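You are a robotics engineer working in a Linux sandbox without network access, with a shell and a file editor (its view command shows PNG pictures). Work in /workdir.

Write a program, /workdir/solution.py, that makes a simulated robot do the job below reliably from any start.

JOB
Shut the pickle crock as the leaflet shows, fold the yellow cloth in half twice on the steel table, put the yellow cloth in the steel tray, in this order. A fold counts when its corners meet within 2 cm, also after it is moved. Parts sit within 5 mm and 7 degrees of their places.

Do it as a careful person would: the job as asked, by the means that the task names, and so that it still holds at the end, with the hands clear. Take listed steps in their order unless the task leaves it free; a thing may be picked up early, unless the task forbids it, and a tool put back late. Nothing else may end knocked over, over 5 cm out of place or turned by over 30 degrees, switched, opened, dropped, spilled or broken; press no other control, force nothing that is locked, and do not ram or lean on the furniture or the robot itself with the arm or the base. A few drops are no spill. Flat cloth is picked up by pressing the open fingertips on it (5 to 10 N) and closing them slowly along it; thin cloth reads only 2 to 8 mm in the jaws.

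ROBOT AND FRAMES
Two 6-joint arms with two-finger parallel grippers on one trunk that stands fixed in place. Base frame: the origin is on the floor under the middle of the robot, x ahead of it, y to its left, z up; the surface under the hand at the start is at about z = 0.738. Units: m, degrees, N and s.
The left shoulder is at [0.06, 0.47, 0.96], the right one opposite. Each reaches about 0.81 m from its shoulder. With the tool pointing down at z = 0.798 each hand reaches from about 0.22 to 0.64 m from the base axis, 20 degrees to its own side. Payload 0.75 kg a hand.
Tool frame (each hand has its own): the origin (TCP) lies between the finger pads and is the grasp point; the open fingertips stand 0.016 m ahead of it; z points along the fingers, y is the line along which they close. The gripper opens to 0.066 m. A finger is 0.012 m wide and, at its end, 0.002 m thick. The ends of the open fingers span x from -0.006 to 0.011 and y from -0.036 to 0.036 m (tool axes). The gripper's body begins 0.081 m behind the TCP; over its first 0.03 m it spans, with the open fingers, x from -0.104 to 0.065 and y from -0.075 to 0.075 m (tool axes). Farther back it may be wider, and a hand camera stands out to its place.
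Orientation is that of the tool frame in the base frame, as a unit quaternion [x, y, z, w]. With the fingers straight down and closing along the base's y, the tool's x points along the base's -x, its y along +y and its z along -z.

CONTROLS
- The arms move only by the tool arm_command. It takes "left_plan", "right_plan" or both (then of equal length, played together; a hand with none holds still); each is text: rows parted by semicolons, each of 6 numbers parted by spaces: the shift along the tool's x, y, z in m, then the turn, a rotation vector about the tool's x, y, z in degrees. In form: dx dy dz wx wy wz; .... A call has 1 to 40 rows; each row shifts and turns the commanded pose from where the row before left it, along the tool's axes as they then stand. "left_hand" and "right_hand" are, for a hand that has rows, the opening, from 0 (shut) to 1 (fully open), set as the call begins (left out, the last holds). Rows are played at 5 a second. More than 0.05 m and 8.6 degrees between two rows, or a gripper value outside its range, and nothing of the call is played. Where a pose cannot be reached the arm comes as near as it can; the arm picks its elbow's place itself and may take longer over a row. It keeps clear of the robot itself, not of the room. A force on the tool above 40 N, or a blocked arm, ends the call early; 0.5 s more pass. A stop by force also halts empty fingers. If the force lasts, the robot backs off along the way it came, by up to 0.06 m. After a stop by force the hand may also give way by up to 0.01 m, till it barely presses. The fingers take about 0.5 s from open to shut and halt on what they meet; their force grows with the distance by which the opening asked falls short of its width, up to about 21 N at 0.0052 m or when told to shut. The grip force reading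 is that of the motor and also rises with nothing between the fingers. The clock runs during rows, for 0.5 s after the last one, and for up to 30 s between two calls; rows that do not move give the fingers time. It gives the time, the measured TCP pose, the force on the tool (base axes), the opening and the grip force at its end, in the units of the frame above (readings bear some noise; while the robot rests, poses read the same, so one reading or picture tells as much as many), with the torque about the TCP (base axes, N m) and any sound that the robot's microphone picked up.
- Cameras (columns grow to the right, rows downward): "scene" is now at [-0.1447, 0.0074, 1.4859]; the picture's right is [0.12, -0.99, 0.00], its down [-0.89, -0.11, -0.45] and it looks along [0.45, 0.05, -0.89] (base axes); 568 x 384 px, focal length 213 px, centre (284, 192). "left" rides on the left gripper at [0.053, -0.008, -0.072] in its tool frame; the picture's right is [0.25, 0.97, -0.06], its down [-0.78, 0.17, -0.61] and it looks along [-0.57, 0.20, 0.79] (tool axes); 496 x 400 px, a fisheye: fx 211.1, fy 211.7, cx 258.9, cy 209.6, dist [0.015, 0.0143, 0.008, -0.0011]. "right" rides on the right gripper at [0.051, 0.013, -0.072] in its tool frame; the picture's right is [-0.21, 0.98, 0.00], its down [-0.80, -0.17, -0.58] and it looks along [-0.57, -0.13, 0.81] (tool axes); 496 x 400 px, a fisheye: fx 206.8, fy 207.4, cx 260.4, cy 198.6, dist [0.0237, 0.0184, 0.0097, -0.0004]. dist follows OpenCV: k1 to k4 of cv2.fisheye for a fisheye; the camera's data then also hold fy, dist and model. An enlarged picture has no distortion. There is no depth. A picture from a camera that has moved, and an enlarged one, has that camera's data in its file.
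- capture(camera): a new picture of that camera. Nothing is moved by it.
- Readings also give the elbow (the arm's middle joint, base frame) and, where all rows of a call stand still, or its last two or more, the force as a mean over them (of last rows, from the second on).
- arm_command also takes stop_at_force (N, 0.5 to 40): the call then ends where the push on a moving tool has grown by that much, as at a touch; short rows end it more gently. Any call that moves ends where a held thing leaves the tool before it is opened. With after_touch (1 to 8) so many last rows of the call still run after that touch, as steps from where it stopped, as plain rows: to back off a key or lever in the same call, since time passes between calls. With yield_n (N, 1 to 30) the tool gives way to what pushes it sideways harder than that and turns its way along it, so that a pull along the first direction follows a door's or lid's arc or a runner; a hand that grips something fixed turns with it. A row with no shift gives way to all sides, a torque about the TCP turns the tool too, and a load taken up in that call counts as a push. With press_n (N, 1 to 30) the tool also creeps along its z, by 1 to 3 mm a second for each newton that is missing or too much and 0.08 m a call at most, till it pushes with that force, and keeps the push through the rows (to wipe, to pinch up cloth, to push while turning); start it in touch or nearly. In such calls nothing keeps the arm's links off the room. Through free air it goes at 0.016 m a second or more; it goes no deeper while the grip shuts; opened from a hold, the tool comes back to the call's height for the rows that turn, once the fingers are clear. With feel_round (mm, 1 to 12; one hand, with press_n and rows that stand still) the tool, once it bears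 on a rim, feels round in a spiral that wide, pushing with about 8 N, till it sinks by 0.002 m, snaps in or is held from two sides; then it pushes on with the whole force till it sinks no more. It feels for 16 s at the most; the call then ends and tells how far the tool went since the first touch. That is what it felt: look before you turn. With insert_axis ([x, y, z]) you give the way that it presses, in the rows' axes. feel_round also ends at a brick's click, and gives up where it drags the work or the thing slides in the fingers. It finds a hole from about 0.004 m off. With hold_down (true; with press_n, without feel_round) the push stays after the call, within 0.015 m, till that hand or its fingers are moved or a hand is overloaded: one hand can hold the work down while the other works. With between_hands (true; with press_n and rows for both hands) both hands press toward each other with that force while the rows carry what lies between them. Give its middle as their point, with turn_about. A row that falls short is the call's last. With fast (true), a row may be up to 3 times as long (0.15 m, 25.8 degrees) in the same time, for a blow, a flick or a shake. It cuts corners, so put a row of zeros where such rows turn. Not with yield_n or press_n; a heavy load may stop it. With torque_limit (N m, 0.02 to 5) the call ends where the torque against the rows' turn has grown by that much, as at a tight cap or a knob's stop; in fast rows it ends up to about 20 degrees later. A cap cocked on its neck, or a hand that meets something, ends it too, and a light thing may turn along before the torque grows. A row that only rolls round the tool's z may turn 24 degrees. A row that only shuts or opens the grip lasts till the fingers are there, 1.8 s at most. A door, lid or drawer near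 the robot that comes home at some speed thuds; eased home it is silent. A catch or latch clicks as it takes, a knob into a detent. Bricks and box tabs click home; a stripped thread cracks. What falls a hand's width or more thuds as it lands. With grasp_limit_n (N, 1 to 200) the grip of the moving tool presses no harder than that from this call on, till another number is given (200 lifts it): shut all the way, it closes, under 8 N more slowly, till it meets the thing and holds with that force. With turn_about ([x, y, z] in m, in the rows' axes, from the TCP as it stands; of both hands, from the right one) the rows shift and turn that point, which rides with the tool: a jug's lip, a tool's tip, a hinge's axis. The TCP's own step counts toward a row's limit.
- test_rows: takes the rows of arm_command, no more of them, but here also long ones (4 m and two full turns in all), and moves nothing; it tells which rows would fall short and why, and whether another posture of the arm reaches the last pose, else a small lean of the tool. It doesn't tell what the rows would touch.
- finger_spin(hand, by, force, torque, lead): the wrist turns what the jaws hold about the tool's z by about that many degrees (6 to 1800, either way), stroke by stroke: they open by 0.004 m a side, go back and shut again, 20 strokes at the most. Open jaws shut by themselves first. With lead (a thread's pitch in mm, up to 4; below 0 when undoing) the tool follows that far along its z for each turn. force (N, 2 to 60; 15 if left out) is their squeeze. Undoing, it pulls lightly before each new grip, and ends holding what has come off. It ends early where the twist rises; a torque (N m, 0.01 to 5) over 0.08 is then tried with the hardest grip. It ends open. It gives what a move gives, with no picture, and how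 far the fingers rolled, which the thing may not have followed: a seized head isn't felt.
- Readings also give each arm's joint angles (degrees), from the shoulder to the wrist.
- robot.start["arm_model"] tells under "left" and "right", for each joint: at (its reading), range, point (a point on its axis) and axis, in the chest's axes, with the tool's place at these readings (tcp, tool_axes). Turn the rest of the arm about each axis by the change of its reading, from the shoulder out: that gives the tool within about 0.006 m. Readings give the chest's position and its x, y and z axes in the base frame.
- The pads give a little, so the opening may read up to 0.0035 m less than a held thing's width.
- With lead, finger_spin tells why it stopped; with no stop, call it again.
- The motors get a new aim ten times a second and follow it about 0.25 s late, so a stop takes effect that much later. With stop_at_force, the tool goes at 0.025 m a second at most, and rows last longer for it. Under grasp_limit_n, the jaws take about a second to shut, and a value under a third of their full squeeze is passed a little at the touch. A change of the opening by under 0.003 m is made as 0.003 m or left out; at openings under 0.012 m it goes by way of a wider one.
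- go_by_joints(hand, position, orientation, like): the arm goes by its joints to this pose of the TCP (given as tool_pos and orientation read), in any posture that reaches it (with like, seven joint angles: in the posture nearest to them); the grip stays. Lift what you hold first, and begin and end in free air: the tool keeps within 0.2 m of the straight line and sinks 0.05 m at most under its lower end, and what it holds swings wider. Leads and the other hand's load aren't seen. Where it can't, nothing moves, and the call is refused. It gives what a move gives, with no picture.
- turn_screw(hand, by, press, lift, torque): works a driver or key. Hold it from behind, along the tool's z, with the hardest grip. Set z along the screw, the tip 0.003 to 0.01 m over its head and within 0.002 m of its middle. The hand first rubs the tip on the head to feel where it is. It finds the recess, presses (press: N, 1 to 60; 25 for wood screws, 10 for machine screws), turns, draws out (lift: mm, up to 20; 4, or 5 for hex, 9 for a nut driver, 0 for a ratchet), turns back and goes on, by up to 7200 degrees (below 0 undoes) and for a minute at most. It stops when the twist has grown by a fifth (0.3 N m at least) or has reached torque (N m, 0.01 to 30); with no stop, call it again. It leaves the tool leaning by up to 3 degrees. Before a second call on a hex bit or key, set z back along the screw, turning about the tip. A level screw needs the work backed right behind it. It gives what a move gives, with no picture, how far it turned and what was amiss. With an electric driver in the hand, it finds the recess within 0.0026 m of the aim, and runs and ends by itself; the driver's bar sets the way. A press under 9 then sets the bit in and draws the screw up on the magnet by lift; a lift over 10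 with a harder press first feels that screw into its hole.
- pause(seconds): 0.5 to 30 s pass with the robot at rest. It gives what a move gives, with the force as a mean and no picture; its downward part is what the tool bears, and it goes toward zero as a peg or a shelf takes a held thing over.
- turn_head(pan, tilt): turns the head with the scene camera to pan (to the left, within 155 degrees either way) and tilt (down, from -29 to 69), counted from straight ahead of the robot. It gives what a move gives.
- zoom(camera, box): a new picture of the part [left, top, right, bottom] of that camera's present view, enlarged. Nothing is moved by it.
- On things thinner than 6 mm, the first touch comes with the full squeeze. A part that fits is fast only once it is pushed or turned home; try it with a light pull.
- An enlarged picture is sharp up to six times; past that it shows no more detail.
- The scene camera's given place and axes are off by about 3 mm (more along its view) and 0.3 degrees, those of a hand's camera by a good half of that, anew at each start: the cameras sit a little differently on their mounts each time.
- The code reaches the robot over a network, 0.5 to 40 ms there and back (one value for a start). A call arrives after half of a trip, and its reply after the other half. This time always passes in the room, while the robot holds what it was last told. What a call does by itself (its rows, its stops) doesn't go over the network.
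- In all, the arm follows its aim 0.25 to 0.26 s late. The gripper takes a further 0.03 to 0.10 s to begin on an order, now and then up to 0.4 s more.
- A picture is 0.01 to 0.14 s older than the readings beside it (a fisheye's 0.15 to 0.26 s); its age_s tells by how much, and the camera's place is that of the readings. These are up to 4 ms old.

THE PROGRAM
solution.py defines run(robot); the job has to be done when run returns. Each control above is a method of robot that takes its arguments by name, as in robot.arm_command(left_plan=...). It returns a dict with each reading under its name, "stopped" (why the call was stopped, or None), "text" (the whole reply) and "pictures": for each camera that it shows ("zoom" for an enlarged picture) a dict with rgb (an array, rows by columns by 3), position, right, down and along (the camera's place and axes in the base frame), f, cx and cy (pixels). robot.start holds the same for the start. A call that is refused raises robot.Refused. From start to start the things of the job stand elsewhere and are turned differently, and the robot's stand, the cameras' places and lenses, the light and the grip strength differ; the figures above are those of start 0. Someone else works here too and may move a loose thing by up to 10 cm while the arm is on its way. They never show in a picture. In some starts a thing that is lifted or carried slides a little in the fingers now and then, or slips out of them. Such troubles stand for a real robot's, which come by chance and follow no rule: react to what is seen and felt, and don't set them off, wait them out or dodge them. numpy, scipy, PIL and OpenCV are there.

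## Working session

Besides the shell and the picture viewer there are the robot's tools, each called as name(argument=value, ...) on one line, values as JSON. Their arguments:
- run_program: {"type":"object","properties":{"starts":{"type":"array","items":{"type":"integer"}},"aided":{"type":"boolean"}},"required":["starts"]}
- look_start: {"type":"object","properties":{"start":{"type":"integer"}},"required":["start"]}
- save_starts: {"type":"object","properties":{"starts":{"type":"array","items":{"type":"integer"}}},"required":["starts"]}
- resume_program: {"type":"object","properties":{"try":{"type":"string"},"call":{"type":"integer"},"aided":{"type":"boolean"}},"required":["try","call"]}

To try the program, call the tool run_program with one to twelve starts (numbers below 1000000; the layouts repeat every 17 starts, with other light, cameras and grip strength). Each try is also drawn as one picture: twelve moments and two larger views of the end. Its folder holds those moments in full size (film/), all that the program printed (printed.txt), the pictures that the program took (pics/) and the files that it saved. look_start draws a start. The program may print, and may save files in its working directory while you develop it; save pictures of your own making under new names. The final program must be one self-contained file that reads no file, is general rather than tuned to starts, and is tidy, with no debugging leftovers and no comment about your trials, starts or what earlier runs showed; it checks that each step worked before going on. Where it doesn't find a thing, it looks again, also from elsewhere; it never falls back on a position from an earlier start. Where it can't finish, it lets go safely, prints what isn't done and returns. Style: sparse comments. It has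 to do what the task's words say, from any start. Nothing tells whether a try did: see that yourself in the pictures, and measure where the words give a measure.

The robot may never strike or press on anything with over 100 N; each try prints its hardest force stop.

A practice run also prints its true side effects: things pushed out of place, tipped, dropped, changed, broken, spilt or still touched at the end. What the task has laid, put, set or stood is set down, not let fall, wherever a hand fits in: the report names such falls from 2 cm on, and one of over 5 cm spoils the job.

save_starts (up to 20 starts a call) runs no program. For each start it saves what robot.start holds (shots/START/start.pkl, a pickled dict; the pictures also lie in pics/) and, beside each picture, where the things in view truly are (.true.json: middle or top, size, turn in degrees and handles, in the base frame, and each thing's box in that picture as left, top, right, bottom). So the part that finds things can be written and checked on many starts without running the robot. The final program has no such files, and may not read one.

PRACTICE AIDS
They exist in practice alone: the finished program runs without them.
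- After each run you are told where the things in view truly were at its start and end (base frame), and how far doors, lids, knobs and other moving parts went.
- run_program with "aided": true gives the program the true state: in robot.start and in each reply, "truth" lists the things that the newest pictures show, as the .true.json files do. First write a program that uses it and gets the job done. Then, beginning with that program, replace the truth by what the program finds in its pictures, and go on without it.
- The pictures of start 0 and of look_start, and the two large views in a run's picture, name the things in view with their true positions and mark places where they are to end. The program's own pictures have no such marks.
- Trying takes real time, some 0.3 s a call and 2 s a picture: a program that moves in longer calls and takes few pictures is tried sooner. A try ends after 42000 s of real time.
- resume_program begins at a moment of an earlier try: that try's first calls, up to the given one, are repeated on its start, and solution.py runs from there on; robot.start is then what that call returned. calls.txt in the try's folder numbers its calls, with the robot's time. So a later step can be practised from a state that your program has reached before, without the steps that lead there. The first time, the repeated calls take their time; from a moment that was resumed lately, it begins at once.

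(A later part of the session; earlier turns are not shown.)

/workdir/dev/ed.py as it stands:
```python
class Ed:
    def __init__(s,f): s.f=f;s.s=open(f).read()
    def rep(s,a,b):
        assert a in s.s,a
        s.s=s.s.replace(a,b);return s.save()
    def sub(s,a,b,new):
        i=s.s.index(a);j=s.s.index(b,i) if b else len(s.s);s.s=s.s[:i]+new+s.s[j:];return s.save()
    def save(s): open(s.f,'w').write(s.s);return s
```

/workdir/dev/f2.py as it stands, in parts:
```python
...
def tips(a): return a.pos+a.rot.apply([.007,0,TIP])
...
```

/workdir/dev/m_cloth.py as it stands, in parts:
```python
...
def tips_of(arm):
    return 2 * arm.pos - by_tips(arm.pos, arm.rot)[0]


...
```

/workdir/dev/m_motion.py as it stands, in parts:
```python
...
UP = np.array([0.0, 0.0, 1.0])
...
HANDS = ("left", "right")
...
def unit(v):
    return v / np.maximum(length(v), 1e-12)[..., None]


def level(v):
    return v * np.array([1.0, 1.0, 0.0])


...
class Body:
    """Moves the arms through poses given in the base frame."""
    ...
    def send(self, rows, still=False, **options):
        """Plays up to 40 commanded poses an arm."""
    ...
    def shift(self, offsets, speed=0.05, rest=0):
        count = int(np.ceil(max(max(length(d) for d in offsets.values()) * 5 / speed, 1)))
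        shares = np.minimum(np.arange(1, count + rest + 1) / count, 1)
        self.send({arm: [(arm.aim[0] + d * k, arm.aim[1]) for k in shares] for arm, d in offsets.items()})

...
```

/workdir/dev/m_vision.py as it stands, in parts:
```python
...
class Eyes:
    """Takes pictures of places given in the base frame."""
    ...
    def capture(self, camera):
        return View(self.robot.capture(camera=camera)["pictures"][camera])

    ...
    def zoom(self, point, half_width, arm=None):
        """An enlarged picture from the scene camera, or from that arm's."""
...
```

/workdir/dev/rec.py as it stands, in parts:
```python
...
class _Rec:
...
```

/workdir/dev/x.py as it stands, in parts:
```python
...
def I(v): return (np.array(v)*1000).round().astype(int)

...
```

run_program(starts=[3,4,14,0,8,16,5,7,9,11,6,13], aided=true)

```text
start 3: the program ran to its end; ended at 338 s after 235 calls; force stops 0; side effects: none; picture: runs/055_start3/film.png
truly, at the start (base frame, m): wooden disc middle [0.399, 0.475, 0.763], turned 176.0 degrees; stone ring middle [0.506, 0.306, 0.751], turned -91.0 degrees; stone ring middle [0.57, 0.29, 0.751], turned -165.0 degrees; crock lid middle [0.355, 0.323, 0.763], turned -85.0 degrees; yellow cloth middle [0.515, 0.042, 0.735], its own corners [[0.351, 0.224, 0.735], [0.387, -0.171, 0.739], [0.683, -0.141, 0.735], [0.644, 0.254, 0.736]], 100% lying open; steel table top [0.637, 0.058, 0.735], turned -85.0 degrees; cloth tray top [0.548, -0.275, 0.739], turned -81.0 degrees; crock work board middle [0.454, 0.379, 0.739], turned -85.0 degrees; pickle crock middle [0.553, 0.429, 0.792], turned -85.0 degrees; steel tray middle [0.548, -0.275, 0.746], turned -81.0 degrees
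truly, at the end (base frame, m): wooden disc middle [0.399, 0.475, 0.763], turned 176.0 degrees; stone ring middle [0.506, 0.306, 0.751], turned -91.0 degrees; stone ring middle [0.57, 0.29, 0.751], turned -165.0 degrees; crock lid middle [0.355, 0.323, 0.763], turned -85.0 degrees; yellow cloth middle [0.549, -0.265, 0.744], its own corners [[0.615, -0.173, 0.741], [0.601, -0.168, 0.751], [0.595, -0.177, 0.746], [0.613, -0.162, 0.739]], 24% lying open; steel table top [0.637, 0.058, 0.735], turned -85.0 degrees; cloth tray top [0.548, -0.275, 0.739], turned -81.0 degrees; pickle crock middle [0.553, 0.429, 0.792], turned -85.0 degrees; crock work board middle [0.454, 0.379, 0.739], turned -85.0 degrees
Trying again: the lower layer is not in the fingers

start 4: the program ran to its end; ended at 631 s after 441 calls; force stops 0; side effects: none; picture: runs/055_start4/film.png
truly, at the start (base frame, m): wooden disc middle [0.449, 0.383, 0.765], turned -85.0 degrees; stone ring middle [0.465, 0.249, 0.753], turned 122.0 degrees; stone ring middle [0.652, 0.248, 0.751], turned 105.0 degrees; crock lid middle [0.379, 0.274, 0.765], turned -85.0 degrees; yellow cloth middle [0.555, -0.011, 0.737], its own corners [[0.394, 0.175, 0.737], [0.422, -0.221, 0.741], [0.719, -0.196, 0.737], [0.687, 0.2, 0.737]], 100% lying open; steel table top [0.664, 0.012, 0.736], turned -85.0 degrees; cloth tray top [0.581, -0.352, 0.74], turned -100.0 degrees; crock work board middle [0.478, 0.33, 0.74], turned -85.0 degrees; pickle crock middle [0.576, 0.382, 0.794], turned -85.0 degrees
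truly, at the end (base frame, m): wooden disc middle [0.449, 0.383, 0.765], turned -85.0 degrees; stone ring middle [0.465, 0.249, 0.753], turned 122.0 degrees; stone ring middle [0.652, 0.248, 0.751], turned 105.0 degrees; crock lid middle [0.379, 0.274, 0.765], turned -85.0 degrees; yellow cloth middle [0.572, -0.297, 0.753], its own corners [[0.615, -0.122, 0.738], [0.63, -0.367, 0.746], [0.617, -0.354, 0.749], [0.619, -0.122, 0.737]], 26% lying open; steel table top [0.664, 0.012, 0.736], turned -85.0 degrees; cloth tray top [0.58, -0.353, 0.74], turned -99.0 degrees; steel tray middle [0.58, -0.353, 0.747], turned -99.0 degrees; pickle crock middle [0.576, 0.382, 0.794], turned -85.0 degrees; crock work board middle [0.478, 0.33, 0.74], turned -85.0 degrees
Trying again: the lower layer is not in the fingers
Trying again: the cloth does not lie in the tray

start 14: the program ran to its end; ended at 316 s after 220 calls; force stops 0; side effects: none; picture: runs/055_start14/film.png
truly, at the start (base frame, m): wooden disc middle [0.376, 0.424, 0.762], turned -57.0 degrees; stone ring middle [0.636, 0.227, 0.742], turned 176.0 degrees; stone ring middle [0.467, 0.24, 0.75], turned 176.0 degrees; crock lid middle [0.315, 0.282, 0.762], turned -93.0 degrees; yellow cloth middle [0.383, -0.01, 0.734], its own corners [[0.251, 0.197, 0.734], [0.22, -0.198, 0.738], [0.517, -0.218, 0.734], [0.545, 0.178, 0.735]], 100% lying open; steel table top [0.558, -0.02, 0.734], turned -93.0 degrees; cloth tray top [0.372, -0.345, 0.737], turned -84.0 degrees; pickle crock middle [0.527, 0.359, 0.791], turned -93.0 degrees; crock work board middle [0.422, 0.323, 0.737], turned -93.0 degrees; steel tray middle [0.372, -0.345, 0.744], turned -84.0 degrees; pickle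 crock leaflet middle [0.743, -0.065, 0.866], turned -84.0 degrees
truly, at the end (base frame, m): wooden disc middle [0.376, 0.424, 0.762], turned -57.0 degrees; stone ring middle [0.636, 0.227, 0.742], turned 176.0 degrees; stone ring middle [0.467, 0.24, 0.75], turned 176.0 degrees; crock lid middle [0.315, 0.282, 0.762], turned -93.0 degrees; yellow cloth middle [0.367, -0.349, 0.742], its own corners [[0.454, -0.262, 0.74], [0.431, -0.265, 0.743], [0.426, -0.265, 0.745], [0.454, -0.262, 0.738]], 24% lying open; steel table top [0.558, -0.02, 0.734], turned -93.0 degrees; cloth tray top [0.372, -0.345, 0.737], turned -84.0 degrees; steel tray middle [0.372, -0.345, 0.744], turned -84.0 degrees; pickle crock middle [0.527, 0.359, 0.791], turned -93.0 degrees; crock work board middle [0.422, 0.323, 0.737], turned -93.0 degrees

start 0: the program ran to its end; ended at 476 s after 340 calls; force stops 0; side effects: cloth tray is still touched; picture: runs/055_start0/film.png
truly, at the start (base frame, m): wooden disc middle [0.398, 0.345, 0.767], turned -89.0 degrees; stone ring middle [0.528, 0.217, 0.755], turned -78.0 degrees; stone ring middle [0.599, 0.233, 0.752], turned -84.0 degrees; crock lid middle [0.32, 0.242, 0.767], turned -89.0 degrees; yellow cloth middle [0.428, -0.04, 0.739], its own corners [[0.29, 0.163, 0.739], [0.27, -0.233, 0.743], [0.568, -0.244, 0.739], [0.584, 0.153, 0.739]], 100% lying open; steel table top [0.585, -0.041, 0.738], turned -89.0 degrees; cloth tray top [0.464, -0.397, 0.742], turned -103.0 degrees; crock work board middle [0.423, 0.291, 0.742], turned -89.0 degrees; pickle crock middle [0.525, 0.335, 0.796], turned -89.0 degrees
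truly, at the end (base frame, m): wooden disc middle [0.398, 0.345, 0.767], turned -89.0 degrees; stone ring middle [0.528, 0.217, 0.755], turned -78.0 degrees; stone ring middle [0.599, 0.233, 0.752], turned -84.0 degrees; crock lid middle [0.32, 0.242, 0.767], turned -89.0 degrees; yellow cloth middle [0.49, -0.353, 0.758], its own corners [[0.631, -0.246, 0.752], [0.534, -0.39, 0.748], [0.526, -0.396, 0.75], [0.619, -0.219, 0.755]], 30% lying open; steel table top [0.585, -0.041, 0.738], turned -89.0 degrees; cloth tray top [0.465, -0.396, 0.742], turned -103.0 degrees; steel tray middle [0.465, -0.396, 0.749], turned -103.0 degrees; pickle crock middle [0.525, 0.335, 0.796], turned -89.0 degrees; crock work board middle [0.423, 0.291, 0.742], turned -89.0 degrees
Trying again: the cloth does not lie in the tray

start 8: the program ran to its end; ended at 270 s after 189 calls; force stops 0; side effects: none; picture: runs/055_start8/film.png
truly, at the start (base frame, m): wooden disc middle [0.459, 0.389, 0.765], turned -90.0 degrees; stone ring middle [0.471, 0.257, 0.752], turned 86.0 degrees; stone ring middle [0.642, 0.259, 0.752], turned 176.0 degrees; crock lid middle [0.379, 0.287, 0.764], turned -90.0 degrees; yellow cloth middle [0.495, -0.011, 0.737], its own corners [[0.352, 0.189, 0.737], [0.342, -0.207, 0.74], [0.64, -0.211, 0.737], [0.647, 0.186, 0.737]], 100% lying open; steel table top [0.638, -0.001, 0.736], turned -90.0 degrees; cloth tray top [0.502, -0.33, 0.74], turned -88.0 degrees; steel tray middle [0.502, -0.33, 0.747], turned -88.0 degrees; crock work board middle [0.483, 0.334, 0.74], turned -90.0 degrees; pickle crock middle [0.586, 0.376, 0.793], turned -90.0 degrees
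truly, at the end (base frame, m): wooden disc middle [0.459, 0.389, 0.765], turned -90.0 degrees; stone ring middle [0.471, 0.257, 0.752], turned 86.0 degrees; stone ring middle [0.642, 0.259, 0.752], turned 176.0 degrees; crock lid middle [0.379, 0.287, 0.764], turned -90.0 degrees; yellow cloth middle [0.499, -0.319, 0.745], its own corners [[0.592, -0.24, 0.743], [0.576, -0.239, 0.745], [0.57, -0.255, 0.75], [0.593, -0.239, 0.741]], 25% lying open; steel table top [0.638, -0.001, 0.736], turned -90.0 degrees; cloth tray top [0.502, -0.33, 0.74], turned -88.0 degrees; crock work board middle [0.483, 0.334, 0.74], turned -90.0 degrees; pickle crock middle [0.586, 0.376, 0.793], turned -90.0 degrees; steel tray middle [0.502, -0.33, 0.747], turned -88.0 degrees

start 16: the program ran to its end; ended at 301 s after 204 calls; force stops 0; side effects: none; picture: runs/055_start16/film.png
truly, at the start (base frame, m): wooden disc middle [0.464, 0.429, 0.771], turned -78.0 degrees; stone ring middle [0.56, 0.26, 0.759], turned -91.0 degrees; stone ring middle [0.733, 0.344, 0.751], turned -164.0 degrees; crock lid middle [0.418, 0.288, 0.771], turned -91.0 degrees; yellow cloth middle [0.513, -0.01, 0.743], its own corners [[0.376, 0.194, 0.743], [0.355, -0.202, 0.747], [0.653, -0.215, 0.743], [0.67, 0.183, 0.744]], 100% lying open; steel table top [0.671, -0.006, 0.743], turned -91.0 degrees; cloth tray top [0.503, -0.324, 0.747], turned -89.0 degrees; crock work board middle [0.523, 0.333, 0.747], turned -91.0 degrees; pickle crock middle [0.627, 0.373, 0.8], turned -91.0 degrees; steel tray middle [0.503, -0.324, 0.754], turned -89.0 degrees
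truly, at the end (base frame, m): wooden disc middle [0.464, 0.429, 0.771], turned -78.0 degrees; stone ring middle [0.56, 0.26, 0.759], turned -91.0 degrees; stone ring middle [0.733, 0.344, 0.751], turned -164.0 degrees; crock lid middle [0.418, 0.288, 0.771], turned -91.0 degrees; yellow cloth middle [0.503, -0.318, 0.755], its own corners [[0.607, -0.265, 0.748], [0.596, -0.249, 0.758], [0.589, -0.249, 0.76], [0.589, -0.245, 0.747]], 24% lying open; steel table top [0.671, -0.006, 0.743], turned -91.0 degrees; cloth tray top [0.503, -0.324, 0.747], turned -89.0 degrees; steel tray middle [0.503, -0.324, 0.754], turned -89.0 degrees; crock work board middle [0.523, 0.333, 0.747], turned -91.0 degrees; pickle crock middle [0.627, 0.373, 0.8], turned -91.0 degrees

start 5: the program ran to its end; ended at 288 s after 205 calls; force stops 0; side effects: none; picture: runs/055_start5/film.png
truly, at the start (base frame, m): wooden disc middle [0.353, 0.369, 0.775], turned -75.0 degrees; stone ring middle [0.469, 0.216, 0.763], turned -86.0 degrees; stone ring middle [0.568, 0.213, 0.763], turned -21.0 degrees; crock lid middle [0.326, 0.231, 0.775], turned -86.0 degrees; yellow cloth middle [0.465, -0.062, 0.747], its own corners [[0.312, 0.13, 0.747], [0.324, -0.267, 0.751], [0.622, -0.254, 0.747], [0.606, 0.143, 0.748]], 100% lying open; steel table top [0.605, -0.038, 0.746], turned -86.0 degrees; cloth tray top [0.458, -0.4, 0.75], turned -92.0 degrees; crock work board middle [0.426, 0.285, 0.75], turned -86.0 degrees; pickle crock middle [0.526, 0.334, 0.804], turned -86.0 degrees; pickle crock leaflet middle [0.733, -0.114, 0.879], turned -83.0 degrees
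truly, at the end (base frame, m): wooden disc middle [0.353, 0.369, 0.775], turned -75.0 degrees; stone ring middle [0.469, 0.216, 0.763], turned -86.0 degrees; stone ring middle [0.568, 0.213, 0.763], turned -21.0 degrees; crock lid middle [0.326, 0.231, 0.775], turned -86.0 degrees; yellow cloth middle [0.451, -0.394, 0.758], its own corners [[0.542, -0.312, 0.753], [0.53, -0.316, 0.766], [0.433, -0.345, 0.756], [0.542, -0.311, 0.751]], 24% lying open; steel table top [0.605, -0.038, 0.746], turned -86.0 degrees; cloth tray top [0.458, -0.4, 0.75], turned -92.0 degrees; steel tray middle [0.458, -0.4, 0.757], turned -92.0 degrees; pickle crock middle [0.526, 0.334, 0.804], turned -86.0 degrees; crock work board middle [0.426, 0.285, 0.75], turned -86.0 degrees

start 7: the program ran to its end; ended at 298 s after 201 calls; force stops 0; side effects: none; picture: runs/055_start7/film.png
truly, at the start (base frame, m): wooden disc middle [0.34, 0.374, 0.763], turned -16.0 degrees; stone ring middle [0.484, 0.213, 0.751], turned -84.0 degrees; stone ring middle [0.572, 0.192, 0.751], turned -179.0 degrees; crock lid middle [0.357, 0.229, 0.763], turned -85.0 degrees; yellow cloth middle [0.496, -0.047, 0.736], its own corners [[0.332, 0.136, 0.736], [0.366, -0.259, 0.739], [0.663, -0.231, 0.736], [0.626, 0.165, 0.736]], 100% lying open; steel table top [0.641, -0.035, 0.735], turned -85.0 degrees; cloth tray top [0.502, -0.391, 0.739], turned -77.0 degrees; crock work board middle [0.456, 0.285, 0.739], turned -85.0 degrees; pickle crock middle [0.555, 0.336, 0.792], turned -85.0 degrees
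truly, at the end (base frame, m): wooden disc middle [0.34, 0.374, 0.763], turned -16.0 degrees; stone ring middle [0.484, 0.213, 0.751], turned -84.0 degrees; stone ring middle [0.572, 0.192, 0.751], turned -179.0 degrees; crock lid middle [0.357, 0.229, 0.763], turned -85.0 degrees; yellow cloth middle [0.5, -0.391, 0.745], its own corners [[0.56, -0.291, 0.741], [0.546, -0.294, 0.743], [0.541, -0.304, 0.745], [0.548, -0.28, 0.74]], 23% lying open; steel table top [0.641, -0.035, 0.735], turned -85.0 degrees; cloth tray top [0.502, -0.391, 0.739], turned -77.0 degrees; steel tray middle [0.502, -0.391, 0.746], turned -77.0 degrees; pickle crock middle [0.555, 0.336, 0.792], turned -85.0 degrees; crock work board middle [0.456, 0.285, 0.739], turned -85.0 degrees

start 9: the program ran to its end; ended at 274 s after 191 calls; force stops 0; side effects: none; picture: runs/055_start9/film.png
truly, at the start (base frame, m): wooden disc middle [0.426, 0.297, 0.767], turned -110.0 degrees; stone ring middle [0.441, 0.129, 0.755], turned -9.0 degrees; stone ring middle [0.627, 0.124, 0.751], turned 57.0 degrees; crock lid middle [0.338, 0.17, 0.767], turned -95.0 degrees; yellow cloth middle [0.425, -0.126, 0.739], its own corners [[0.296, 0.083, 0.739], [0.258, -0.312, 0.743], [0.555, -0.337, 0.739], [0.59, 0.059, 0.74]], 100% lying open; steel table top [0.569, -0.141, 0.738], turned -95.0 degrees; cloth tray top [0.423, -0.456, 0.742], turned -94.0 degrees; crock work board middle [0.446, 0.207, 0.742], turned -95.0 degrees; pickle crock middle [0.552, 0.239, 0.796], turned -95.0 degrees; steel tray middle [0.423, -0.456, 0.749], turned -94.0 degrees; pickle crock leaflet middle [0.761, -0.095, 0.871], turned -95.0 degrees
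truly, at the end (base frame, m): wooden disc middle [0.426, 0.297, 0.767], turned -110.0 degrees; stone ring middle [0.441, 0.129, 0.755], turned -9.0 degrees; stone ring middle [0.627, 0.124, 0.751], turned 57.0 degrees; crock lid middle [0.338, 0.17, 0.767], turned -95.0 degrees; yellow cloth middle [0.416, -0.456, 0.748], its own corners [[0.514, -0.391, 0.744], [0.505, -0.396, 0.754], [0.499, -0.395, 0.752], [0.516, -0.393, 0.743]], 24% lying open; steel table top [0.569, -0.141, 0.738], turned -95.0 degrees; cloth tray top [0.423, -0.456, 0.742], turned -94.0 degrees; steel tray middle [0.423, -0.456, 0.749], turned -94.0 degrees

start 11: the program ran to its end; ended at 278 s after 187 calls; force stops 0; side effects: none; picture: runs/055_start11/film.png
truly, at the start (base frame, m): wooden disc middle [0.419, 0.402, 0.776], turned -52.0 degrees; stone ring middle [0.464, 0.201, 0.764], turned -52.0 degrees; stone ring middle [0.698, 0.21, 0.756], turned 47.0 degrees; crock lid middle [0.37, 0.258, 0.776], turned -94.0 degrees; yellow cloth middle [0.448, -0.043, 0.749], its own corners [[0.315, 0.163, 0.749], [0.285, -0.232, 0.752], [0.582, -0.251, 0.749], [0.609, 0.146, 0.749]], 100% lying open; steel table top [0.607, -0.048, 0.748], turned -94.0 degrees; cloth tray top [0.466, -0.378, 0.752], turned -105.0 degrees; steel tray middle [0.466, -0.378, 0.759], turned -105.0 degrees; crock work board middle [0.477, 0.297, 0.752], turned -94.0 degrees
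truly, at the end (base frame, m): wooden disc middle [0.419, 0.402, 0.776], turned -52.0 degrees; stone ring middle [0.464, 0.201, 0.764], turned -52.0 degrees; stone ring middle [0.698, 0.21, 0.756], turned 47.0 degrees; crock lid middle [0.37, 0.258, 0.776], turned -94.0 degrees; yellow cloth middle [0.46, -0.352, 0.758], its own corners [[0.575, -0.309, 0.759], [0.56, -0.311, 0.762], [0.55, -0.32, 0.762], [0.571, -0.301, 0.768]], 26% lying open; steel table top [0.607, -0.048, 0.748], turned -94.0 degrees; cloth tray top [0.466, -0.378, 0.752], turned -105.0 degrees; steel tray middle [0.466, -0.378, 0.759], turned -105.0 degrees; crock work board middle [0.477, 0.297, 0.752], turned -94.0 degrees; pickle crock middle [0.583, 0.332, 0.805], turned -94.0 degrees

start 6: the program ran to its end; ended at 286 s after 202 calls; force stops 0; side effects: none; picture: runs/055_start6/film.png
truly, at the start (base frame, m): wooden disc middle [0.354, 0.387, 0.771], turned -78.0 degrees; stone ring middle [0.524, 0.215, 0.76], turned -93.0 degrees; stone ring middle [0.597, 0.224, 0.76], turned -164.0 degrees; crock lid middle [0.369, 0.231, 0.772], turned -84.0 degrees; yellow cloth middle [0.543, -0.055, 0.744], its own corners [[0.38, 0.129, 0.744], [0.412, -0.267, 0.748], [0.709, -0.239, 0.744], [0.676, 0.15, 0.744]], 100% lying open; steel table top [0.655, -0.031, 0.743], turned -84.0 degrees; cloth tray top [0.577, -0.367, 0.747], turned -89.0 degrees; crock work board middle [0.468, 0.287, 0.747], turned -84.0 degrees; pickle crock middle [0.566, 0.339, 0.801], turned -84.0 degrees
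truly, at the end (base frame, m): wooden disc middle [0.354, 0.387, 0.771], turned -78.0 degrees; stone ring middle [0.524, 0.215, 0.76], turned -93.0 degrees; stone ring middle [0.597, 0.224, 0.76], turned -164.0 degrees; crock lid middle [0.369, 0.231, 0.772], turned -84.0 degrees; yellow cloth middle [0.554, -0.361, 0.753], its own corners [[0.651, -0.285, 0.749], [0.625, -0.284, 0.752], [0.612, -0.285, 0.753], [0.653, -0.288, 0.748]], 24% lying open; steel table top [0.655, -0.031, 0.743], turned -84.0 degrees; cloth tray top [0.577, -0.367, 0.747], turned -89.0 degrees; pickle crock middle [0.566, 0.339, 0.801], turned -84.0 degrees; steel tray middle [0.577, -0.367, 0.754], turned -89.0 degrees; crock work board middle [0.468, 0.287, 0.747], turned -84.0 degrees

start 13: the program ran to its end; ended at 286 s after 200 calls; force stops 0; side effects: none; picture: runs/055_start13/film.png
truly, at the start (base frame, m): wooden disc middle [0.327, 0.364, 0.776], turned 174.0 degrees; stone ring middle [0.47, 0.175, 0.764], turned 171.0 degrees; stone ring middle [0.6, 0.15, 0.756], turned -88.0 degrees; crock lid middle [0.292, 0.224, 0.776], turned -88.0 degrees; yellow cloth middle [0.404, -0.069, 0.748], its own corners [[0.25, 0.122, 0.748], [0.263, -0.275, 0.752], [0.561, -0.261, 0.748], [0.544, 0.136, 0.748]], 100% lying open; steel table top [0.562, -0.053, 0.747], turned -88.0 degrees; cloth tray top [0.453, -0.405, 0.751], turned -96.0 degrees; crock work board middle [0.394, 0.275, 0.751], turned -88.0 degrees; pickle crock middle [0.495, 0.321, 0.805], turned -88.0 degrees
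truly, at the end (base frame, m): wooden disc middle [0.327, 0.364, 0.776], turned 174.0 degrees; stone ring middle [0.47, 0.175, 0.764], turned 171.0 degrees; stone ring middle [0.6, 0.15, 0.756], turned -88.0 degrees; crock lid middle [0.292, 0.224, 0.776], turned -88.0 degrees; yellow cloth middle [0.443, -0.406, 0.757], its own corners [[0.54, -0.343, 0.754], [0.531, -0.339, 0.761], [0.521, -0.339, 0.763], [0.544, -0.344, 0.752]], 24% lying open; steel table top [0.562, -0.053, 0.747], turned -88.0 degrees; cloth tray top [0.453, -0.405, 0.751], turned -96.0 degrees; steel tray middle [0.453, -0.405, 0.758], turned -96.0 degrees; pickle crock middle [0.495, 0.321, 0.805], turned -88.0 degrees; crock work board middle [0.394, 0.275, 0.751], turned -88.0 degrees
```

```bash
cd /workdir/dev; EX='calib\|look\|press\|hang\|held thing\|state.* [02]$\| end \|grasp\| out ' ./d2 55 3 4 14 0 8 16 5 7 9 11 6 13 | cut -d' ' -f2-
```

```text
3
at [1 -1] [-6 -4]
to [3 0 2] [-6 -4 -4] 12 10
pinch [1.8 1.8] [5 7]
state [373 245 2] [4 3 0] [-8 -395 0] [-13 -394 6] 1
state [718 128 2] [4 -4 0] [-393 11 0] [-392 15 5] 1
at [-2 2] [0 0]
to [25 -1 5] [21 5 -3] 9 14
pinch [2.4 4.6] [22 11]
lifted sp 95 [-30 -4 -36] [-3 12 0] [2.4 4.6]
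SETBACK the lower layer is not in the fingers
state [714 131 2] [3 -4 0] [-387 -4 8] [-382 0 9] 1
at [0 0] [-3 -3]
to [26 -6 5] [22 -1 -4] 13 11
pinch [2.1 4.2] [17 12]
lifted sp 101 [-5 19 6] [-3 20 3] [2.1 4.2]
over 2 T [-50 -26 19] [4 -3 0] [-54 -6 23] [-51 -6 21] [200 -1 -59 17]
over 2 T [-49 -20 19] [3 -4 0] [-53 0 22] [-51 0 21] [193 6 -43 2]
swept 2 T [-12 -18 53] [3 -3 0] [-36 6 5] [-27 2 18]
ironed 0 T [-26 -3 69] [3 -3 0] [-31 11 5] [-14 8 14] 2
ironed 0 T [-17 1 69] [3 -3 0] [-30 13 3] [-12 10 12] 1
FOLD2 [3 -3] [-30 13] [-12 10] [3 12 3 0] 0.28 max 37 37
at [-1 -4]
to [1 19 -4] 15
pinch [6.6] [8]
lag [0 9 -5]
TRAY [-2 11] [-20 -4] [-14 5] [6 16 11 4] 0.24 max 23 24
TRAY at [1 10 5] moved 0
4
at [-2 2] [-3 -1]
to [-2 3 1] [-4 0 -3] 12 13
pinch [1.9 1.9] [6 5]
state [395 192 2] [4 3 1] [1 -394 1] [-2 -393 6] 1
state [739 121 2] [3 -4 1] [-391 26 1] [-391 29 6] 1
at [1 2] [-1 -1]
to [18 -2 6] [9 2 1] 1 0
pinch [2.3 6.9] [27 16]
lifted sp 101 [-38 0 -47] [-17 13 -3] [2.3 6.9]
SETBACK the lower layer is not in the fingers
state [736 123 2] [3 -3 1] [-390 15 1] [-382 3 3] 1
at [0 0] [0 -1]
to [16 -2 5] [14 4 1] 2 1
pinch [2.8 3. ] [22 11]
lifted sp 106 [-12 14 5] [-11 13 6] [2.8 3.1]
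over 2 T [-52 -24 21] [3 -3 1] [-64 -9 24] [-65 -11 27] [197 0 -61 15]
over 2 T [-42 -28 22] [3 -3 1] [-55 -13 24] [-55 -15 28] [188 16 -46 -1]
swept 2 T [-2 -32 53] [4 -2 1] [-46 -7 19] [-9 3 12]
ironed 4 T [-6 -9 65] [3 -3 1] [-42 -1 16] [-9 7 10] 2
ironed 3 T [1 -3 63] [3 -3 1] [-41 2 13] [-7 7 6] 1
FOLD2 [3 -3] [-41 0] [-7 7] [3 6 13 1] 0.27 max 44 46
at [-4 -4]
to [-5 13 0] 1
pinch [7.9] [6]
lag [-4 9 -10]
at [-4 -1]
to [-1 14 0] 2
pinch [3.4] [9]
lag [0 1 1]
at [-5 -2]
to [0 11 0] 3
pinch [3.7] [10]
lag [4 3 7]
SETBACK the cloth does not lie in the tray
at [-3 -1]
to [1 17 2] 18
pinch [4.7] [15]
lag [1 -3 3]
at [-4 -2]
to [2 7 1] 1
pinch [5.] [10]
lag [3 4 8]
at [-5 -1]
to [1 14 -1] 12
pinch [5.2] [10]
lag [-1 1 -1]
put_in_tray:1279 < persist:39 < main:1345 < run:1322 Setback('the cloth does not lie in the tray')
14
at [-1 1] [-1 -1]
to [2 2 -2] [0 -1 -5] 12 15
pinch [2. 2.] [8 13]
state [323 192 3] [3 0 1] [5 -395 1] [3 -395 5] 1
state [621 72 3] [0 -2 1] [-374 -16 1] [-374 -13 5] 1
at [0 3] [-1 -3]
to [19 4 4] [15 3 -2] 13 15
pinch [6. 6.] [17 17]
lifted sp 111 [-9 16 -3] [-9 21 3] [6. 6.]
over 3 T [-54 -13 15] [1 -2 1] [-63 0 11] [-64 6 18] [206 3 -61 24]
over 2 T [-55 -12 15] [0 -2 1] [-65 0 12] [-66 6 19] [180 27 -37 -14]
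swept 2 T [-28 -6 47] [0 -3 1] [-35 10 12] [-29 10 11]
ironed 3 T [-25 -13 64] [0 -3 1] [-34 10 6] [-27 9 4] 2
ironed 1 T [-13 -16 63] [-1 -2 1] [-32 6 5] [-28 7 3] 2
FOLD2 [-1 -2] [-32 6] [-28 7] [3 3 5 1] 0.27 max 33 33
at [0 -2]
to [-1 18 -5] 17
pinch [4.7] [7]
lag [1 5 0]
TRAY [0 0] [-28 -3] [-23 -3] [7 10 12 5] 0.24 max 28 29
TRAY at [-5 -4 5] moved 0
0
at [-2 1] [0 -2]
to [-1 2 -3] [-1 -1 -2] 11 12
pinch [2.2 1.9] [7 11]
state [325 155 2] [10 4 1] [2 -395 1] [-5 -396 8] 1
state [653 51 2] [3 -8 1] [-393 12 1] [-394 19 8] 1
at [-1 1] [-1 -2]
to [18 -1 3] [17 0 5] 3 2
pinch [3.5 3.5] [20 25]
lifted sp 106 [-3 10 4] [-5 17 4] [3.5 3.5]
over 2 T [-55 -12 20] [5 -7 1] [-58 -3 23] [-61 5 23] [197 -4 -60 14]
over 2 T [-57 -10 21] [4 -8 1] [-61 -1 24] [-63 6 23] [183 9 -46 -7]
swept 2 T [-21 -6 52] [4 -7 1] [-31 2 19] [-21 8 21]
ironed 0 T [-28 -2 63] [2 -7 1] [-18 1 12] [-11 8 13] 2
ironed -1 T [-20 -2 62] [2 -6 1] [-15 2 10] [-9 7 10] 2
FOLD2 [2 -6] [-15 2] [-9 7] [3 10 10 1] 0.26 max 19 21
at [-4 -5]
to [0 18 2] 2
pinch [7.8] [12]
lag [-2 5 -6]
at [-2 0]
to [8 20 0] 1
pinch [2.4] [18]
lag [2 2 5]
at [-3 0]
to [11 16 0] 3
pinch [2.7] [19]
lag [3 1 5]
SETBACK the cloth does not lie in the tray
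at [-3 0]
to [9 16 1] 1
pinch [2.4] [20]
lag [4 2 5]
8
at [-2 0] [-2 -1]
to [-1 0 0] [-2 -1 1] 10 11
pinch [2. 1.8] [8 10]
state [352 188 2] [3 2 1] [4 -396 1] [-3 -396 7] 1
state [659 113 4] [2 -4 1] [-356 4 1] [-355 11 7] 1
at [-2 0] [-2 0]
to [17 -2 5] [13 4 3] 14 15
pinch [2.2 3.4] [25 14]
lifted sp 101 [-9 12 -3] [-9 17 6] [2.2 3.4]
over 5 T [-49 -16 18] [2 -3 1] [-56 -3 15] [-59 1 23] [200 1 -62 18]
over 5 T [-46 -20 21] [2 -3 1] [-55 -8 18] [-56 -2 26] [183 20 -44 -8]
swept 5 T [-12 -15 55] [2 -3 1] [-33 -15 16] [-21 -1 13]
ironed 5 T [-24 -14 67] [1 -4 1] [-19 -18 9] [-17 1 2] 2
ironed 5 T [-17 -2 66] [1 -4 1] [-20 -15 9] [-17 3 3] 1
FOLD2 [1 -4] [-19 -17] [-17 2] [3 3 9 1] 0.27 max 25 26
at [-2 -4]
to [1 15 7] 1
pinch [7.1] [14]
lag [-2 9 -5]
TRAY [1 1] [-22 -15] [-16 1] [7 9 14 5] 0.25 max 28 29
TRAY at [-3 11 5] moved 0
16
at [-4 3] [-4 -5]
to [-4 4 -4] [-4 -4 -2] 11 10
pinch [1.8 1.8] [3 10]
state [397 190 2] [9 4 0] [-5 -394 0] [-10 -396 7] 1
state [748 141 2] [4 -10 0] [-394 5 0] [-396 10 7] 1
at [-2 2] [-3 -1]
to [16 -4 3] [13 3 1] 13 15
pinch [3.5 2.7] [21 15]
lifted sp 98 [0 10 4] [-3 15 5] [3.4 3. ]
over 5 T [-57 -14 17] [5 -9 0] [-58 -4 21] [-60 1 22] [192 3 -62 10]
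over 5 T [-60 -7 20] [4 -9 0] [-61 3 25] [-63 8 25] [186 6 -52 0]
swept 6 T [-29 -8 54] [5 -9 1] [-23 0 15] [-13 4 17]
ironed 5 T [-25 -5 65] [4 -8 1] [-13 -3 11] [-7 5 11] 1
ironed 4 T [-20 -3 63] [4 -9 1] [-12 -2 10] [-6 4 10] 1
FOLD2 [5 -9] [-12 -3] [-6 4] [3 10 10 1] 0.27 max 18 20
at [-2 -2]
to [-1 19 -2] 18
pinch [4.2] [8]
lag [2 9 -2]
TRAY [-18 20] [-18 16] [-11 16] [5 15 17 4] 0.24 max 27 27
TRAY at [0 6 8] moved 0
5
at [-2 1] [-4 -3]
to [-2 2 0] [-4 -1 -3] 9 13
pinch [1.9 1.9] [9 10]
state [328 140 2] [6 4 1] [-4 -395 1] [-7 -396 8] 1
state [610 78 5] [-1 -4 3] [-333 3 1] [-334 5 8] 1
at [1 2] [-1 -3]
to [26 -1 4] [19 1 -1] 13 16
pinch [5.3 3. ] [21 18]
lifted sp 102 [-3 15 -3] [-6 16 1] [5.3 3. ]
over 9 T [-53 -12 17] [2 -2 1] [-133 -37 12] [-57 -15 18] [199 5 -59 16]
over 9 T [-37 -14 19] [2 -1 1] [-113 -36 12] [-41 -17 19] [192 8 -42 0]
swept 8 T [-4 -4 53] [3 -1 1] [-106 -34 6] [-23 -6 21]
ironed 4 T [-33 -7 65] [2 -3 1] [-106 -40 6] [-12 -4 16] 2
ironed 4 T [-66 -2 64] [2 -4 1] [-112 -29 6] [-11 1 15] 2
FOLD2 [2 -4] [-110 -36] [-11 0] [3 15 6 1] 0.26 max 116 117
at [-1 -1]
to [-3 19 -2] 18
pinch [4.2] [12]
lag [0 8 -4]
TRAY [0 1] [-109 -33] [-12 -4] [7 20 10 5] 0.24 max 114 114
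TRAY at [-7 6 8] moved 0
7
at [-5 3] [-1 0]
to [-4 4 -1] [-1 1 1] 13 10
pinch [2.4 2. ] [7 15]
state [379 154 2] [-16 -7 1] [-16 -404 1] [-24 -396 5] 1
state [677 102 2] [-4 13 1] [-357 29 1] [-348 36 5] 1
at [-1 -1] [0 -1]
to [21 -2 3] [19 2 3] 2 1
pinch [2.4 4.8] [22 16]
lifted sp 107 [3 3 12] [5 5 18] [2.4 4.8]
over 2 T [-56 1 16] [-3 14 1] [-55 2 27] [-55 4 33] [204 1 -60 21]
over 2 T [-46 -1 19] [-3 14 1] [-44 0 29] [-44 2 36] [191 11 -40 -2]
swept 2 T [-16 2 54] [-4 14 1] [-28 8 15] [-12 7 3]
ironed -1 T [-27 -2 66] [-5 13 1] [-22 8 4] [-13 8 3] 2
ironed -2 T [-21 0 62] [-5 12 1] [-21 7 4] [-12 7 3] 2
FOLD2 [-5 12] [-21 8] [-12 7] [3 3 4 1] 0.26 max 22 22
at [2 -1]
to [3 18 4] 2
pinch [4.4] [14]
lag [-2 8 3]
TRAY [-12 11] [-19 -13] [-14 -3] [6 8 10 5] 0.23 max 25 25
TRAY at [-2 0 6] moved 0
9
at [-2 1] [-3 -2]
to [-2 1 2] [-1 -1 -1] 13 16
pinch [1.8 1.8] [7 15]
state [323 65 2] [10 3 1] [-2 -394 1] [-3 -396 7] 1
state [660 55 2] [3 -6 1] [-390 1 1] [-391 2 7] 1
at [0 -1] [1 -2]
to [24 -2 6] [22 3 1] 14 16
pinch [3.2 4.6] [24 18]
lifted sp 103 [-1 19 -11] [1 10 3] [3.2 4.6]
over 1 T [-65 -6 17] [1 -6 1] [-66 13 5] [-65 3 19] [197 5 -60 15]
over 1 T [-65 -7 18] [2 -6 1] [-66 11 6] [-65 1 20] [184 19 -48 -4]
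swept 1 T [-32 -4 50] [2 -5 1] [-35 8 24] [-22 -1 17]
ironed -4 T [-30 -7 67] [1 -6 1] [-24 7 8] [-15 -1 12] 2
ironed -4 T [-21 -14 62] [1 -4 1] [-23 2 9] [-14 -1 11] 2
FOLD2 [1 -4] [-23 4] [-14 0] [3 11 9 1] 0.26 max 25 27
at [-4 -5]
to [-3 17 2] 0
pinch [4.6] [9]
lag [4 9 -1]
TRAY [2 -2] [-15 -4] [-9 -5] [6 16 14 5] 0.24 max 17 19
TRAY at [-7 0 6] moved 0
11
at [-1 2] [-1 -2]
to [-1 2 -4] [-1 -1 1] 9 10
pinch [2. 2.] [5 15]
state [335 158 2] [8 4 1] [7 -393 1] [2 -393 7] 1
state [683 75 2] [3 -7 1] [-391 21 1] [-392 26 7] 1
at [1 2] [0 -3]
to [24 -1 1] [23 2 3] 16 12
pinch [3.2 9.8] [12 20]
lifted sp 106 [-1 13 0] [-3 19 2] [3.2 9.8]
over 1 T [-58 -15 14] [4 -7 1] [-58 -3 14] [-60 4 16] [202 -2 -62 21]
over 1 T [-61 -10 16] [4 -7 1] [-62 1 16] [-64 8 17] [183 19 -41 -9]
swept 1 T [-26 -4 49] [3 -6 1] [-36 1 16] [-26 8 20]
ironed -2 T [-27 -6 60] [1 -6 1] [-28 -2 8] [-18 7 8] 2
ironed -2 T [-19 -7 58] [2 -7 1] [-27 -3 8] [-19 5 7] 2
FOLD2 [2 -7] [-27 -2] [-19 6] [2 7 8 1] 0.27 max 29 30
at [-3 -5]
to [1 14 0] 16
pinch [5.6] [8]
lag [-1 4 -7]
TRAY [-4 8] [-25 -11] [-15 -2] [11 14 14 20] 0.26 max 28 29
TRAY at [-6 26 6] moved 0
6
at [-3 1] [-5 -2]
to [-2 1 -3] [-5 -2 0] 14 12
pinch [2. 2.] [2 5]
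state [372 140 1] [18 -3 1] [2 -394 1] [1 -394 5] 1
state [671 131 1] [0 -16 1] [-346 3 1] [-346 4 5] 1
at [0 1] [-1 1]
to [15 -1 1] [14 6 5] 16 7
pinch [3.1 4.4] [17 15]
lifted sp 106 [-1 13 8] [-2 14 11] [3.1 4.4]
over 2 T [-56 -14 16] [0 -15 1] [-58 -1 22] [-60 0 26] [205 -4 -62 23]
over 1 T [-57 -16 17] [0 -15 1] [-60 -4 23] [-61 -2 27] [180 21 -39 -13]
swept 1 T [-29 -12 50] [1 -14 1] [-47 -4 10] [-30 -1 10]
ironed 3 T [-34 -13 61] [1 -15 1] [-39 -3 8] [-27 4 1] 1
ironed 3 T [-23 -9 59] [2 -14 1] [-38 -5 8] [-26 2 1] 1
FOLD2 [3 -14] [-38 -7] [-26 1] [1 1 8 1] 0.28 max 42 42
at [-2 -4]
to [-2 19 0] 11
pinch [8.2] [7]
lag [0 13 -4]
TRAY [2 -3] [-39 0] [-26 1] [6 9 10 5] 0.24 max 41 41
TRAY at [-23 6 6] moved 0
13
at [-2 1] [-4 -1]
to [0 1 -1] [-4 -2 -1] 12 12
pinch [2. 2.] [5 14]
state [333 131 3] [5 5 1] [-17 -392 1] [-17 -393 7] 1
state [653 51 3] [5 -5 1] [-393 10 1] [-394 10 7] 1
at [-1 2] [2 2]
to [24 0 5] [25 5 2] 12 10
pinch [4. 4.6] [20 19]
lifted sp 102 [-1 21 -3] [-1 20 -1] [4. 4.6]
over 1 T [-67 -3 15] [4 -4 1] [-68 16 13] [-69 15 16] [199 2 -63 19]
over 0 T [-67 -5 16] [4 -5 1] [-68 14 15] [-69 13 17] [183 20 -46 -6]
swept 0 T [-35 -2 48] [4 -4 1] [-35 13 20] [-27 11 25]
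ironed -5 T [-32 2 60] [3 -4 1] [-26 12 10] [-14 11 10] 2
ironed -5 T [-21 -5 60] [4 -2 1] [-26 8 10] [-14 9 10] 2
FOLD2 [4 -2] [-25 10] [-13 10] [2 10 10 1] 0.27 max 31 33
at [-3 -3]
to [1 18 1] 1
pinch [4.7] [11]
lag [2 5 3]
TRAY [4 -1] [-19 4] [-9 4] [7 14 16 5] 0.24 max 24 26
TRAY at [-10 -1 6] moved 0
```

```bash
cd /workdir/dev
for s in 3 4 5 8; do grep " at \[" ../runs/055_start$s/dbg.txt | head -3 | tr '\n' ' '; echo; done; grep " out \|look" ../runs/055_start{0,4}/dbg.txt | cut -c18-100 | sed -n '5,8p;22,27p'
cat > r1.py <<'E'
def run(robot):
    r=_Rec(robot);r.start.setdefault('arm_model',{h:{'point':[0,[.06,.47*s,0]]} for h,s in zip(HANDS,(1,-1))})
    b=Body(r);arms=b.arms;ahead=unit(level(b.left.rot.apply([0,1,0])));ahead*=np.sign(ahead[0]);right=np.cross(ahead,UP);A=np.array([ahead,-right,UP]).T
    def C():
        r.capture(camera='scene');return np.array(r.T['yellow cloth']['own_corners'])
    c0=C()[2];p0=tips_of(b.left);r0=b.left.rot
    def note(tag): print(tag,I((tips_of(b.left)-p0)@A),*I((C()[[2,1]]-c0)@A),round((b.left.rot*r0.inv()).as_rotvec()@right,2),I([a.width for a in arms]))
    aims={a:a.aim for a in arms};tips={a:tips_of(a) for a in arms}
    for w in (.038,.031,.025,.02,.015,.01,.005,0):
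        R=Rot.from_rotvec(min(H/max(w,1e-3)-H/.045,CAP)*right)
        b.send({a:[(tips[a]+R.apply(aims[a][0]-tips[a])+SH*(1-w/.045)*ahead,R*aims[a][1])] for a in arms},still=True,left_hand=w/.066,right_hand=w/.066)
        if w in (.031,.02,.015,.01,0): note(I(w))
    for _ in range(2): b.send({a:[(a.reading[0]+up*UP,a.aim[1]) for up in (0,.006,.012,.015,.015)] for a in arms},still=True)
    note('up')
    b.shift({a:.1*UP+.09*ahead for a in arms},.08,2);note('high');print([a.width for a in arms]);r.capture(camera='left')
E
echo "H,CAP,SH=0,0,.031" > p.py; ./mk r1.py p.py
```

```text
40 at [ 1 -1] [-6 -4] 90 at [-2  2] [0 0] 124 at [0 0] [-3 -3] 
41 at [-2  2] [-3 -1] 87 at [1 2] [-1 -1] 116 at [0 0] [ 0 -1] 
45 at [-2  1] [-4 -3] 95 at [1 2] [-1 -3] 180 at [-1 -1] 
37 at [-2  0] [-2 -1] 88 at [-2  0] [-2  0] 165 at [-2 -4] 
0/dbg.txt:157 look [424  -9] [191 153] -0.9 [3 1 5 3]
0/dbg.txt:159 out 356 0.68
0/dbg.txt:192 look [ 524 -311] [137 308] -23.4 [24 13 12 88]
0/dbg.txt:194 out 130 0.57
4/dbg.txt:226 look [ 622 -251] [141 271] -9.0 [ 9  3 63 30]
4/dbg.txt:228 out 135 0.6
4/dbg.txt:268 look [ 610 -261] [144 279] -12.9 [15  3 61 40]
4/dbg.txt:270 out 126 0.38
4/dbg.txt:308 look [ 609 -284] [148 316] -10.4 [44 28 51 31]
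4/dbg.txt:310 out 130 0.73
NAME take_near_end PIN 1175
NAME run main 1322
```

resume_program(try="055_start3", call=90, aided=true)

```text
start 3: the program ran to its end; ended at 152 s after 20 calls; force stops 0; side effects: drying cloth is still touched; picture: runs/056_start3/film.png
truly, at the start (base frame, m): wooden disc middle [0.399, 0.475, 0.763], turned 176.0 degrees; stone ring middle [0.506, 0.306, 0.751], turned -91.0 degrees; stone ring middle [0.57, 0.29, 0.751], turned -165.0 degrees; crock lid middle [0.355, 0.323, 0.763], turned -85.0 degrees; yellow cloth middle [0.515, 0.042, 0.735], its own corners [[0.351, 0.224, 0.735], [0.387, -0.171, 0.739], [0.683, -0.141, 0.735], [0.644, 0.254, 0.736]], 100% lying open; steel table top [0.637, 0.058, 0.735], turned -85.0 degrees; cloth tray top [0.548, -0.275, 0.739], turned -81.0 degrees; crock work board middle [0.454, 0.379, 0.739], turned -85.0 degrees; pickle crock middle [0.553, 0.429, 0.792], turned -85.0 degrees; steel tray middle [0.548, -0.275, 0.746], turned -81.0 degrees
truly, at the end (base frame, m): wooden disc middle [0.399, 0.475, 0.763], turned 176.0 degrees; stone ring middle [0.506, 0.306, 0.751], turned -91.0 degrees; stone ring middle [0.57, 0.29, 0.751], turned -165.0 degrees; crock lid middle [0.355, 0.323, 0.763], turned -85.0 degrees; yellow cloth middle [0.539, 0.063, 0.757], its own corners [[0.717, 0.127, 0.737], [0.44, 0.123, 0.843], [0.441, 0.122, 0.841], [0.72, 0.123, 0.735]], 37% lying open; steel table top [0.637, 0.058, 0.735], turned -85.0 degrees; cloth tray top [0.548, -0.275, 0.739], turned -81.0 degrees; crock work board middle [0.454, 0.379, 0.739], turned -85.0 degrees; steel tray middle [0.548, -0.275, 0.746], turned -81.0 degrees; pickle crock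 middle [0.553, 0.429, 0.792], turned -85.0 degrees; pickle crock leaflet middle [0.848, 0.08, 0.867], turned -78.0 degrees
31 [ 6 -3  0] [ 2 -3  0] [ 2 -1  5] 0.01 [30 31]
20 [13 -2  0] [12 -5  1] [13 -4  9] 0.01 [20 20]
15 [18 -2  1] [20 -5  3] [18 -5  6] 0.01 [13 15]
10 [23 -2  1] [29 -7  7] [27 -6  9] 0.01 [9 9]
0 [26 -3  1] [36 -8  5] [36 -5  6] 0.0 [2 7]
up [21 -1  7] [32 -4 11] [31 -3 12] -0.01 [2 5]
high [105  -1 102] [115  -6 106] [114  -5 108] -0.02 [2 5]
[0.0024, 0.0046]
```

```bash
cd /workdir/dev; echo "H,CAP,SH=.003,.3,.031" > p.py; ./mk r1.py p.py >/dev/null
```

```text
(no output)
```

resume_program(try="055_start3", call=90, aided=true)

```text
start 3: the program ran to its end; ended at 152 s after 20 calls; force stops 0; side effects: drying cloth is still touched; picture: runs/057_start3/film.png
truly, at the start (base frame, m): wooden disc middle [0.399, 0.475, 0.763], turned 176.0 degrees; stone ring middle [0.506, 0.306, 0.751], turned -91.0 degrees; stone ring middle [0.57, 0.29, 0.751], turned -165.0 degrees; crock lid middle [0.355, 0.323, 0.763], turned -85.0 degrees; yellow cloth middle [0.515, 0.042, 0.735], its own corners [[0.351, 0.224, 0.735], [0.387, -0.171, 0.739], [0.683, -0.141, 0.735], [0.644, 0.254, 0.736]], 100% lying open; steel table top [0.637, 0.058, 0.735], turned -85.0 degrees; cloth tray top [0.548, -0.275, 0.739], turned -81.0 degrees; crock work board middle [0.454, 0.379, 0.739], turned -85.0 degrees; pickle crock middle [0.553, 0.429, 0.792], turned -85.0 degrees; steel tray middle [0.548, -0.275, 0.746], turned -81.0 degrees
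truly, at the end (base frame, m): wooden disc middle [0.399, 0.475, 0.763], turned 176.0 degrees; stone ring middle [0.506, 0.306, 0.751], turned -91.0 degrees; stone ring middle [0.57, 0.29, 0.751], turned -165.0 degrees; crock lid middle [0.355, 0.323, 0.763], turned -85.0 degrees; yellow cloth middle [0.544, 0.063, 0.764], its own corners [[0.714, 0.129, 0.737], [0.445, 0.122, 0.853], [0.437, 0.107, 0.851], [0.717, 0.125, 0.735]], 35% lying open; steel table top [0.637, 0.058, 0.735], turned -85.0 degrees; cloth tray top [0.548, -0.275, 0.739], turned -81.0 degrees; crock work board middle [0.454, 0.379, 0.739], turned -85.0 degrees; steel tray middle [0.548, -0.275, 0.746], turned -81.0 degrees; pickle crock middle [0.553, 0.429, 0.792], turned -85.0 degrees; pickle crock leaflet middle [0.848, 0.08, 0.867], turned -78.0 degrees
31 [ 3 -1  0] [-1 -2  0] [-2  2  5] 0.02 [32 31]
20 [13 -1  0] [14 -3  2] [12 -2  5] 0.07 [18 20]
15 [23  0  1] [24 -4  5] [21 -4  6] 0.13 [13 15]
10 [26 -3  1] [26 -4  0] [26 -3  3] 0.23 [ 9 10]
0 [29 -3  3] [28 -7  0] [35 -1  3] 0.3 [3 6]
up [29 -3 24] [ 26 -18  14] [36 -2 26] 0.29 [3 6]
high [112  -4 114] [111 -22 116] [119  -6 118] 0.27 [3 6]
[0.0028, 0.0059]
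```

```bash
cd /workdir/dev; python - <<'E'
from ed import Ed
e=Ed('r1.py')
e.rep("r.capture(camera='scene');return","eyes.zoom(tips_of(b.left),.07);eyes.zoom(tips_of(b.left),.05,b.left);return").rep("    def C():","    eyes=Eyes(r,b);eyes.capture('scene');eyes.capture('left')\n    def C():")
E
sed -n 66,98p m_vision.py; echo "H,CAP,SH=0,0,.023" > p.py; ./mk r1.py p.py >/dev/null
```

```text
class Eyes:
    """Takes pictures of places given in the base frame."""

    def __init__(self, robot, body):
        self.robot = robot
        self.scene = View(robot.start["pictures"]["scene"])
        self.riding = {}
        for arm in body.arms:
            view = self.riding[arm] = View(robot.start["pictures"][arm.name])
            view.pos, view.axes = arm.rot.inv().apply(view.pos - arm.pos), arm.rot.inv().as_matrix() @ view.axes

    def capture(self, camera):
        return View(self.robot.capture(camera=camera)["pictures"][camera])

    def turn_head(self, pan, tilt):
        self.robot.turn_head(pan=pan, tilt=tilt)
        self.robot.pause(seconds=0.5)
        self.scene = self.capture("scene")

    def zoom(self, point, half_width, arm=None):
        """An enlarged picture from the scene camera, or from that arm's."""
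        camera = self.riding[arm] if arm else self.scene
        point = arm.rot.inv().apply(point - arm.pos) if arm else point
        distance = length(point - camera.pos) if arm else (point - camera.pos) @ camera.axes[:, 2]
        half = np.minimum(camera.focal * half_width / distance * [1, 1 if arm else 0.676], camera.size / 2)
        middle = np.clip(camera.pixel(point), half, camera.size - half)
        reply = self.robot.zoom(camera=arm.name if arm else "scene", box=[int(v) for v in (*middle - half, *middle + half)])
        view = View(reply["pictures"]["zoom"], distance)
        if arm:
            view.correct(arm.reading[0], arm.error_basis(*arm.reading) @ arm.errors)
        return view
```

```bash
cd /workdir/dev; python - <<'E'
from ed import Ed
e=Ed('r1.py')
e.rep("eyes=Eyes(r,b);eyes.capture('scene');eyes.capture('left')","r.start['pictures']={c:r.capture(camera=c)['pictures'][c] for c in ('scene',)+HANDS};eyes=Eyes(r,b)")
e.rep("eyes.zoom(tips_of(b.left),.07);eyes.zoom(tips_of(b.left),.05,b.left)","eyes.zoom(tips_of(b.left),.06);eyes.zoom(tips_of(b.left),.045,b.left)")
E
./mk r1.py p.py >/dev/null
```

```text
(no output)
```

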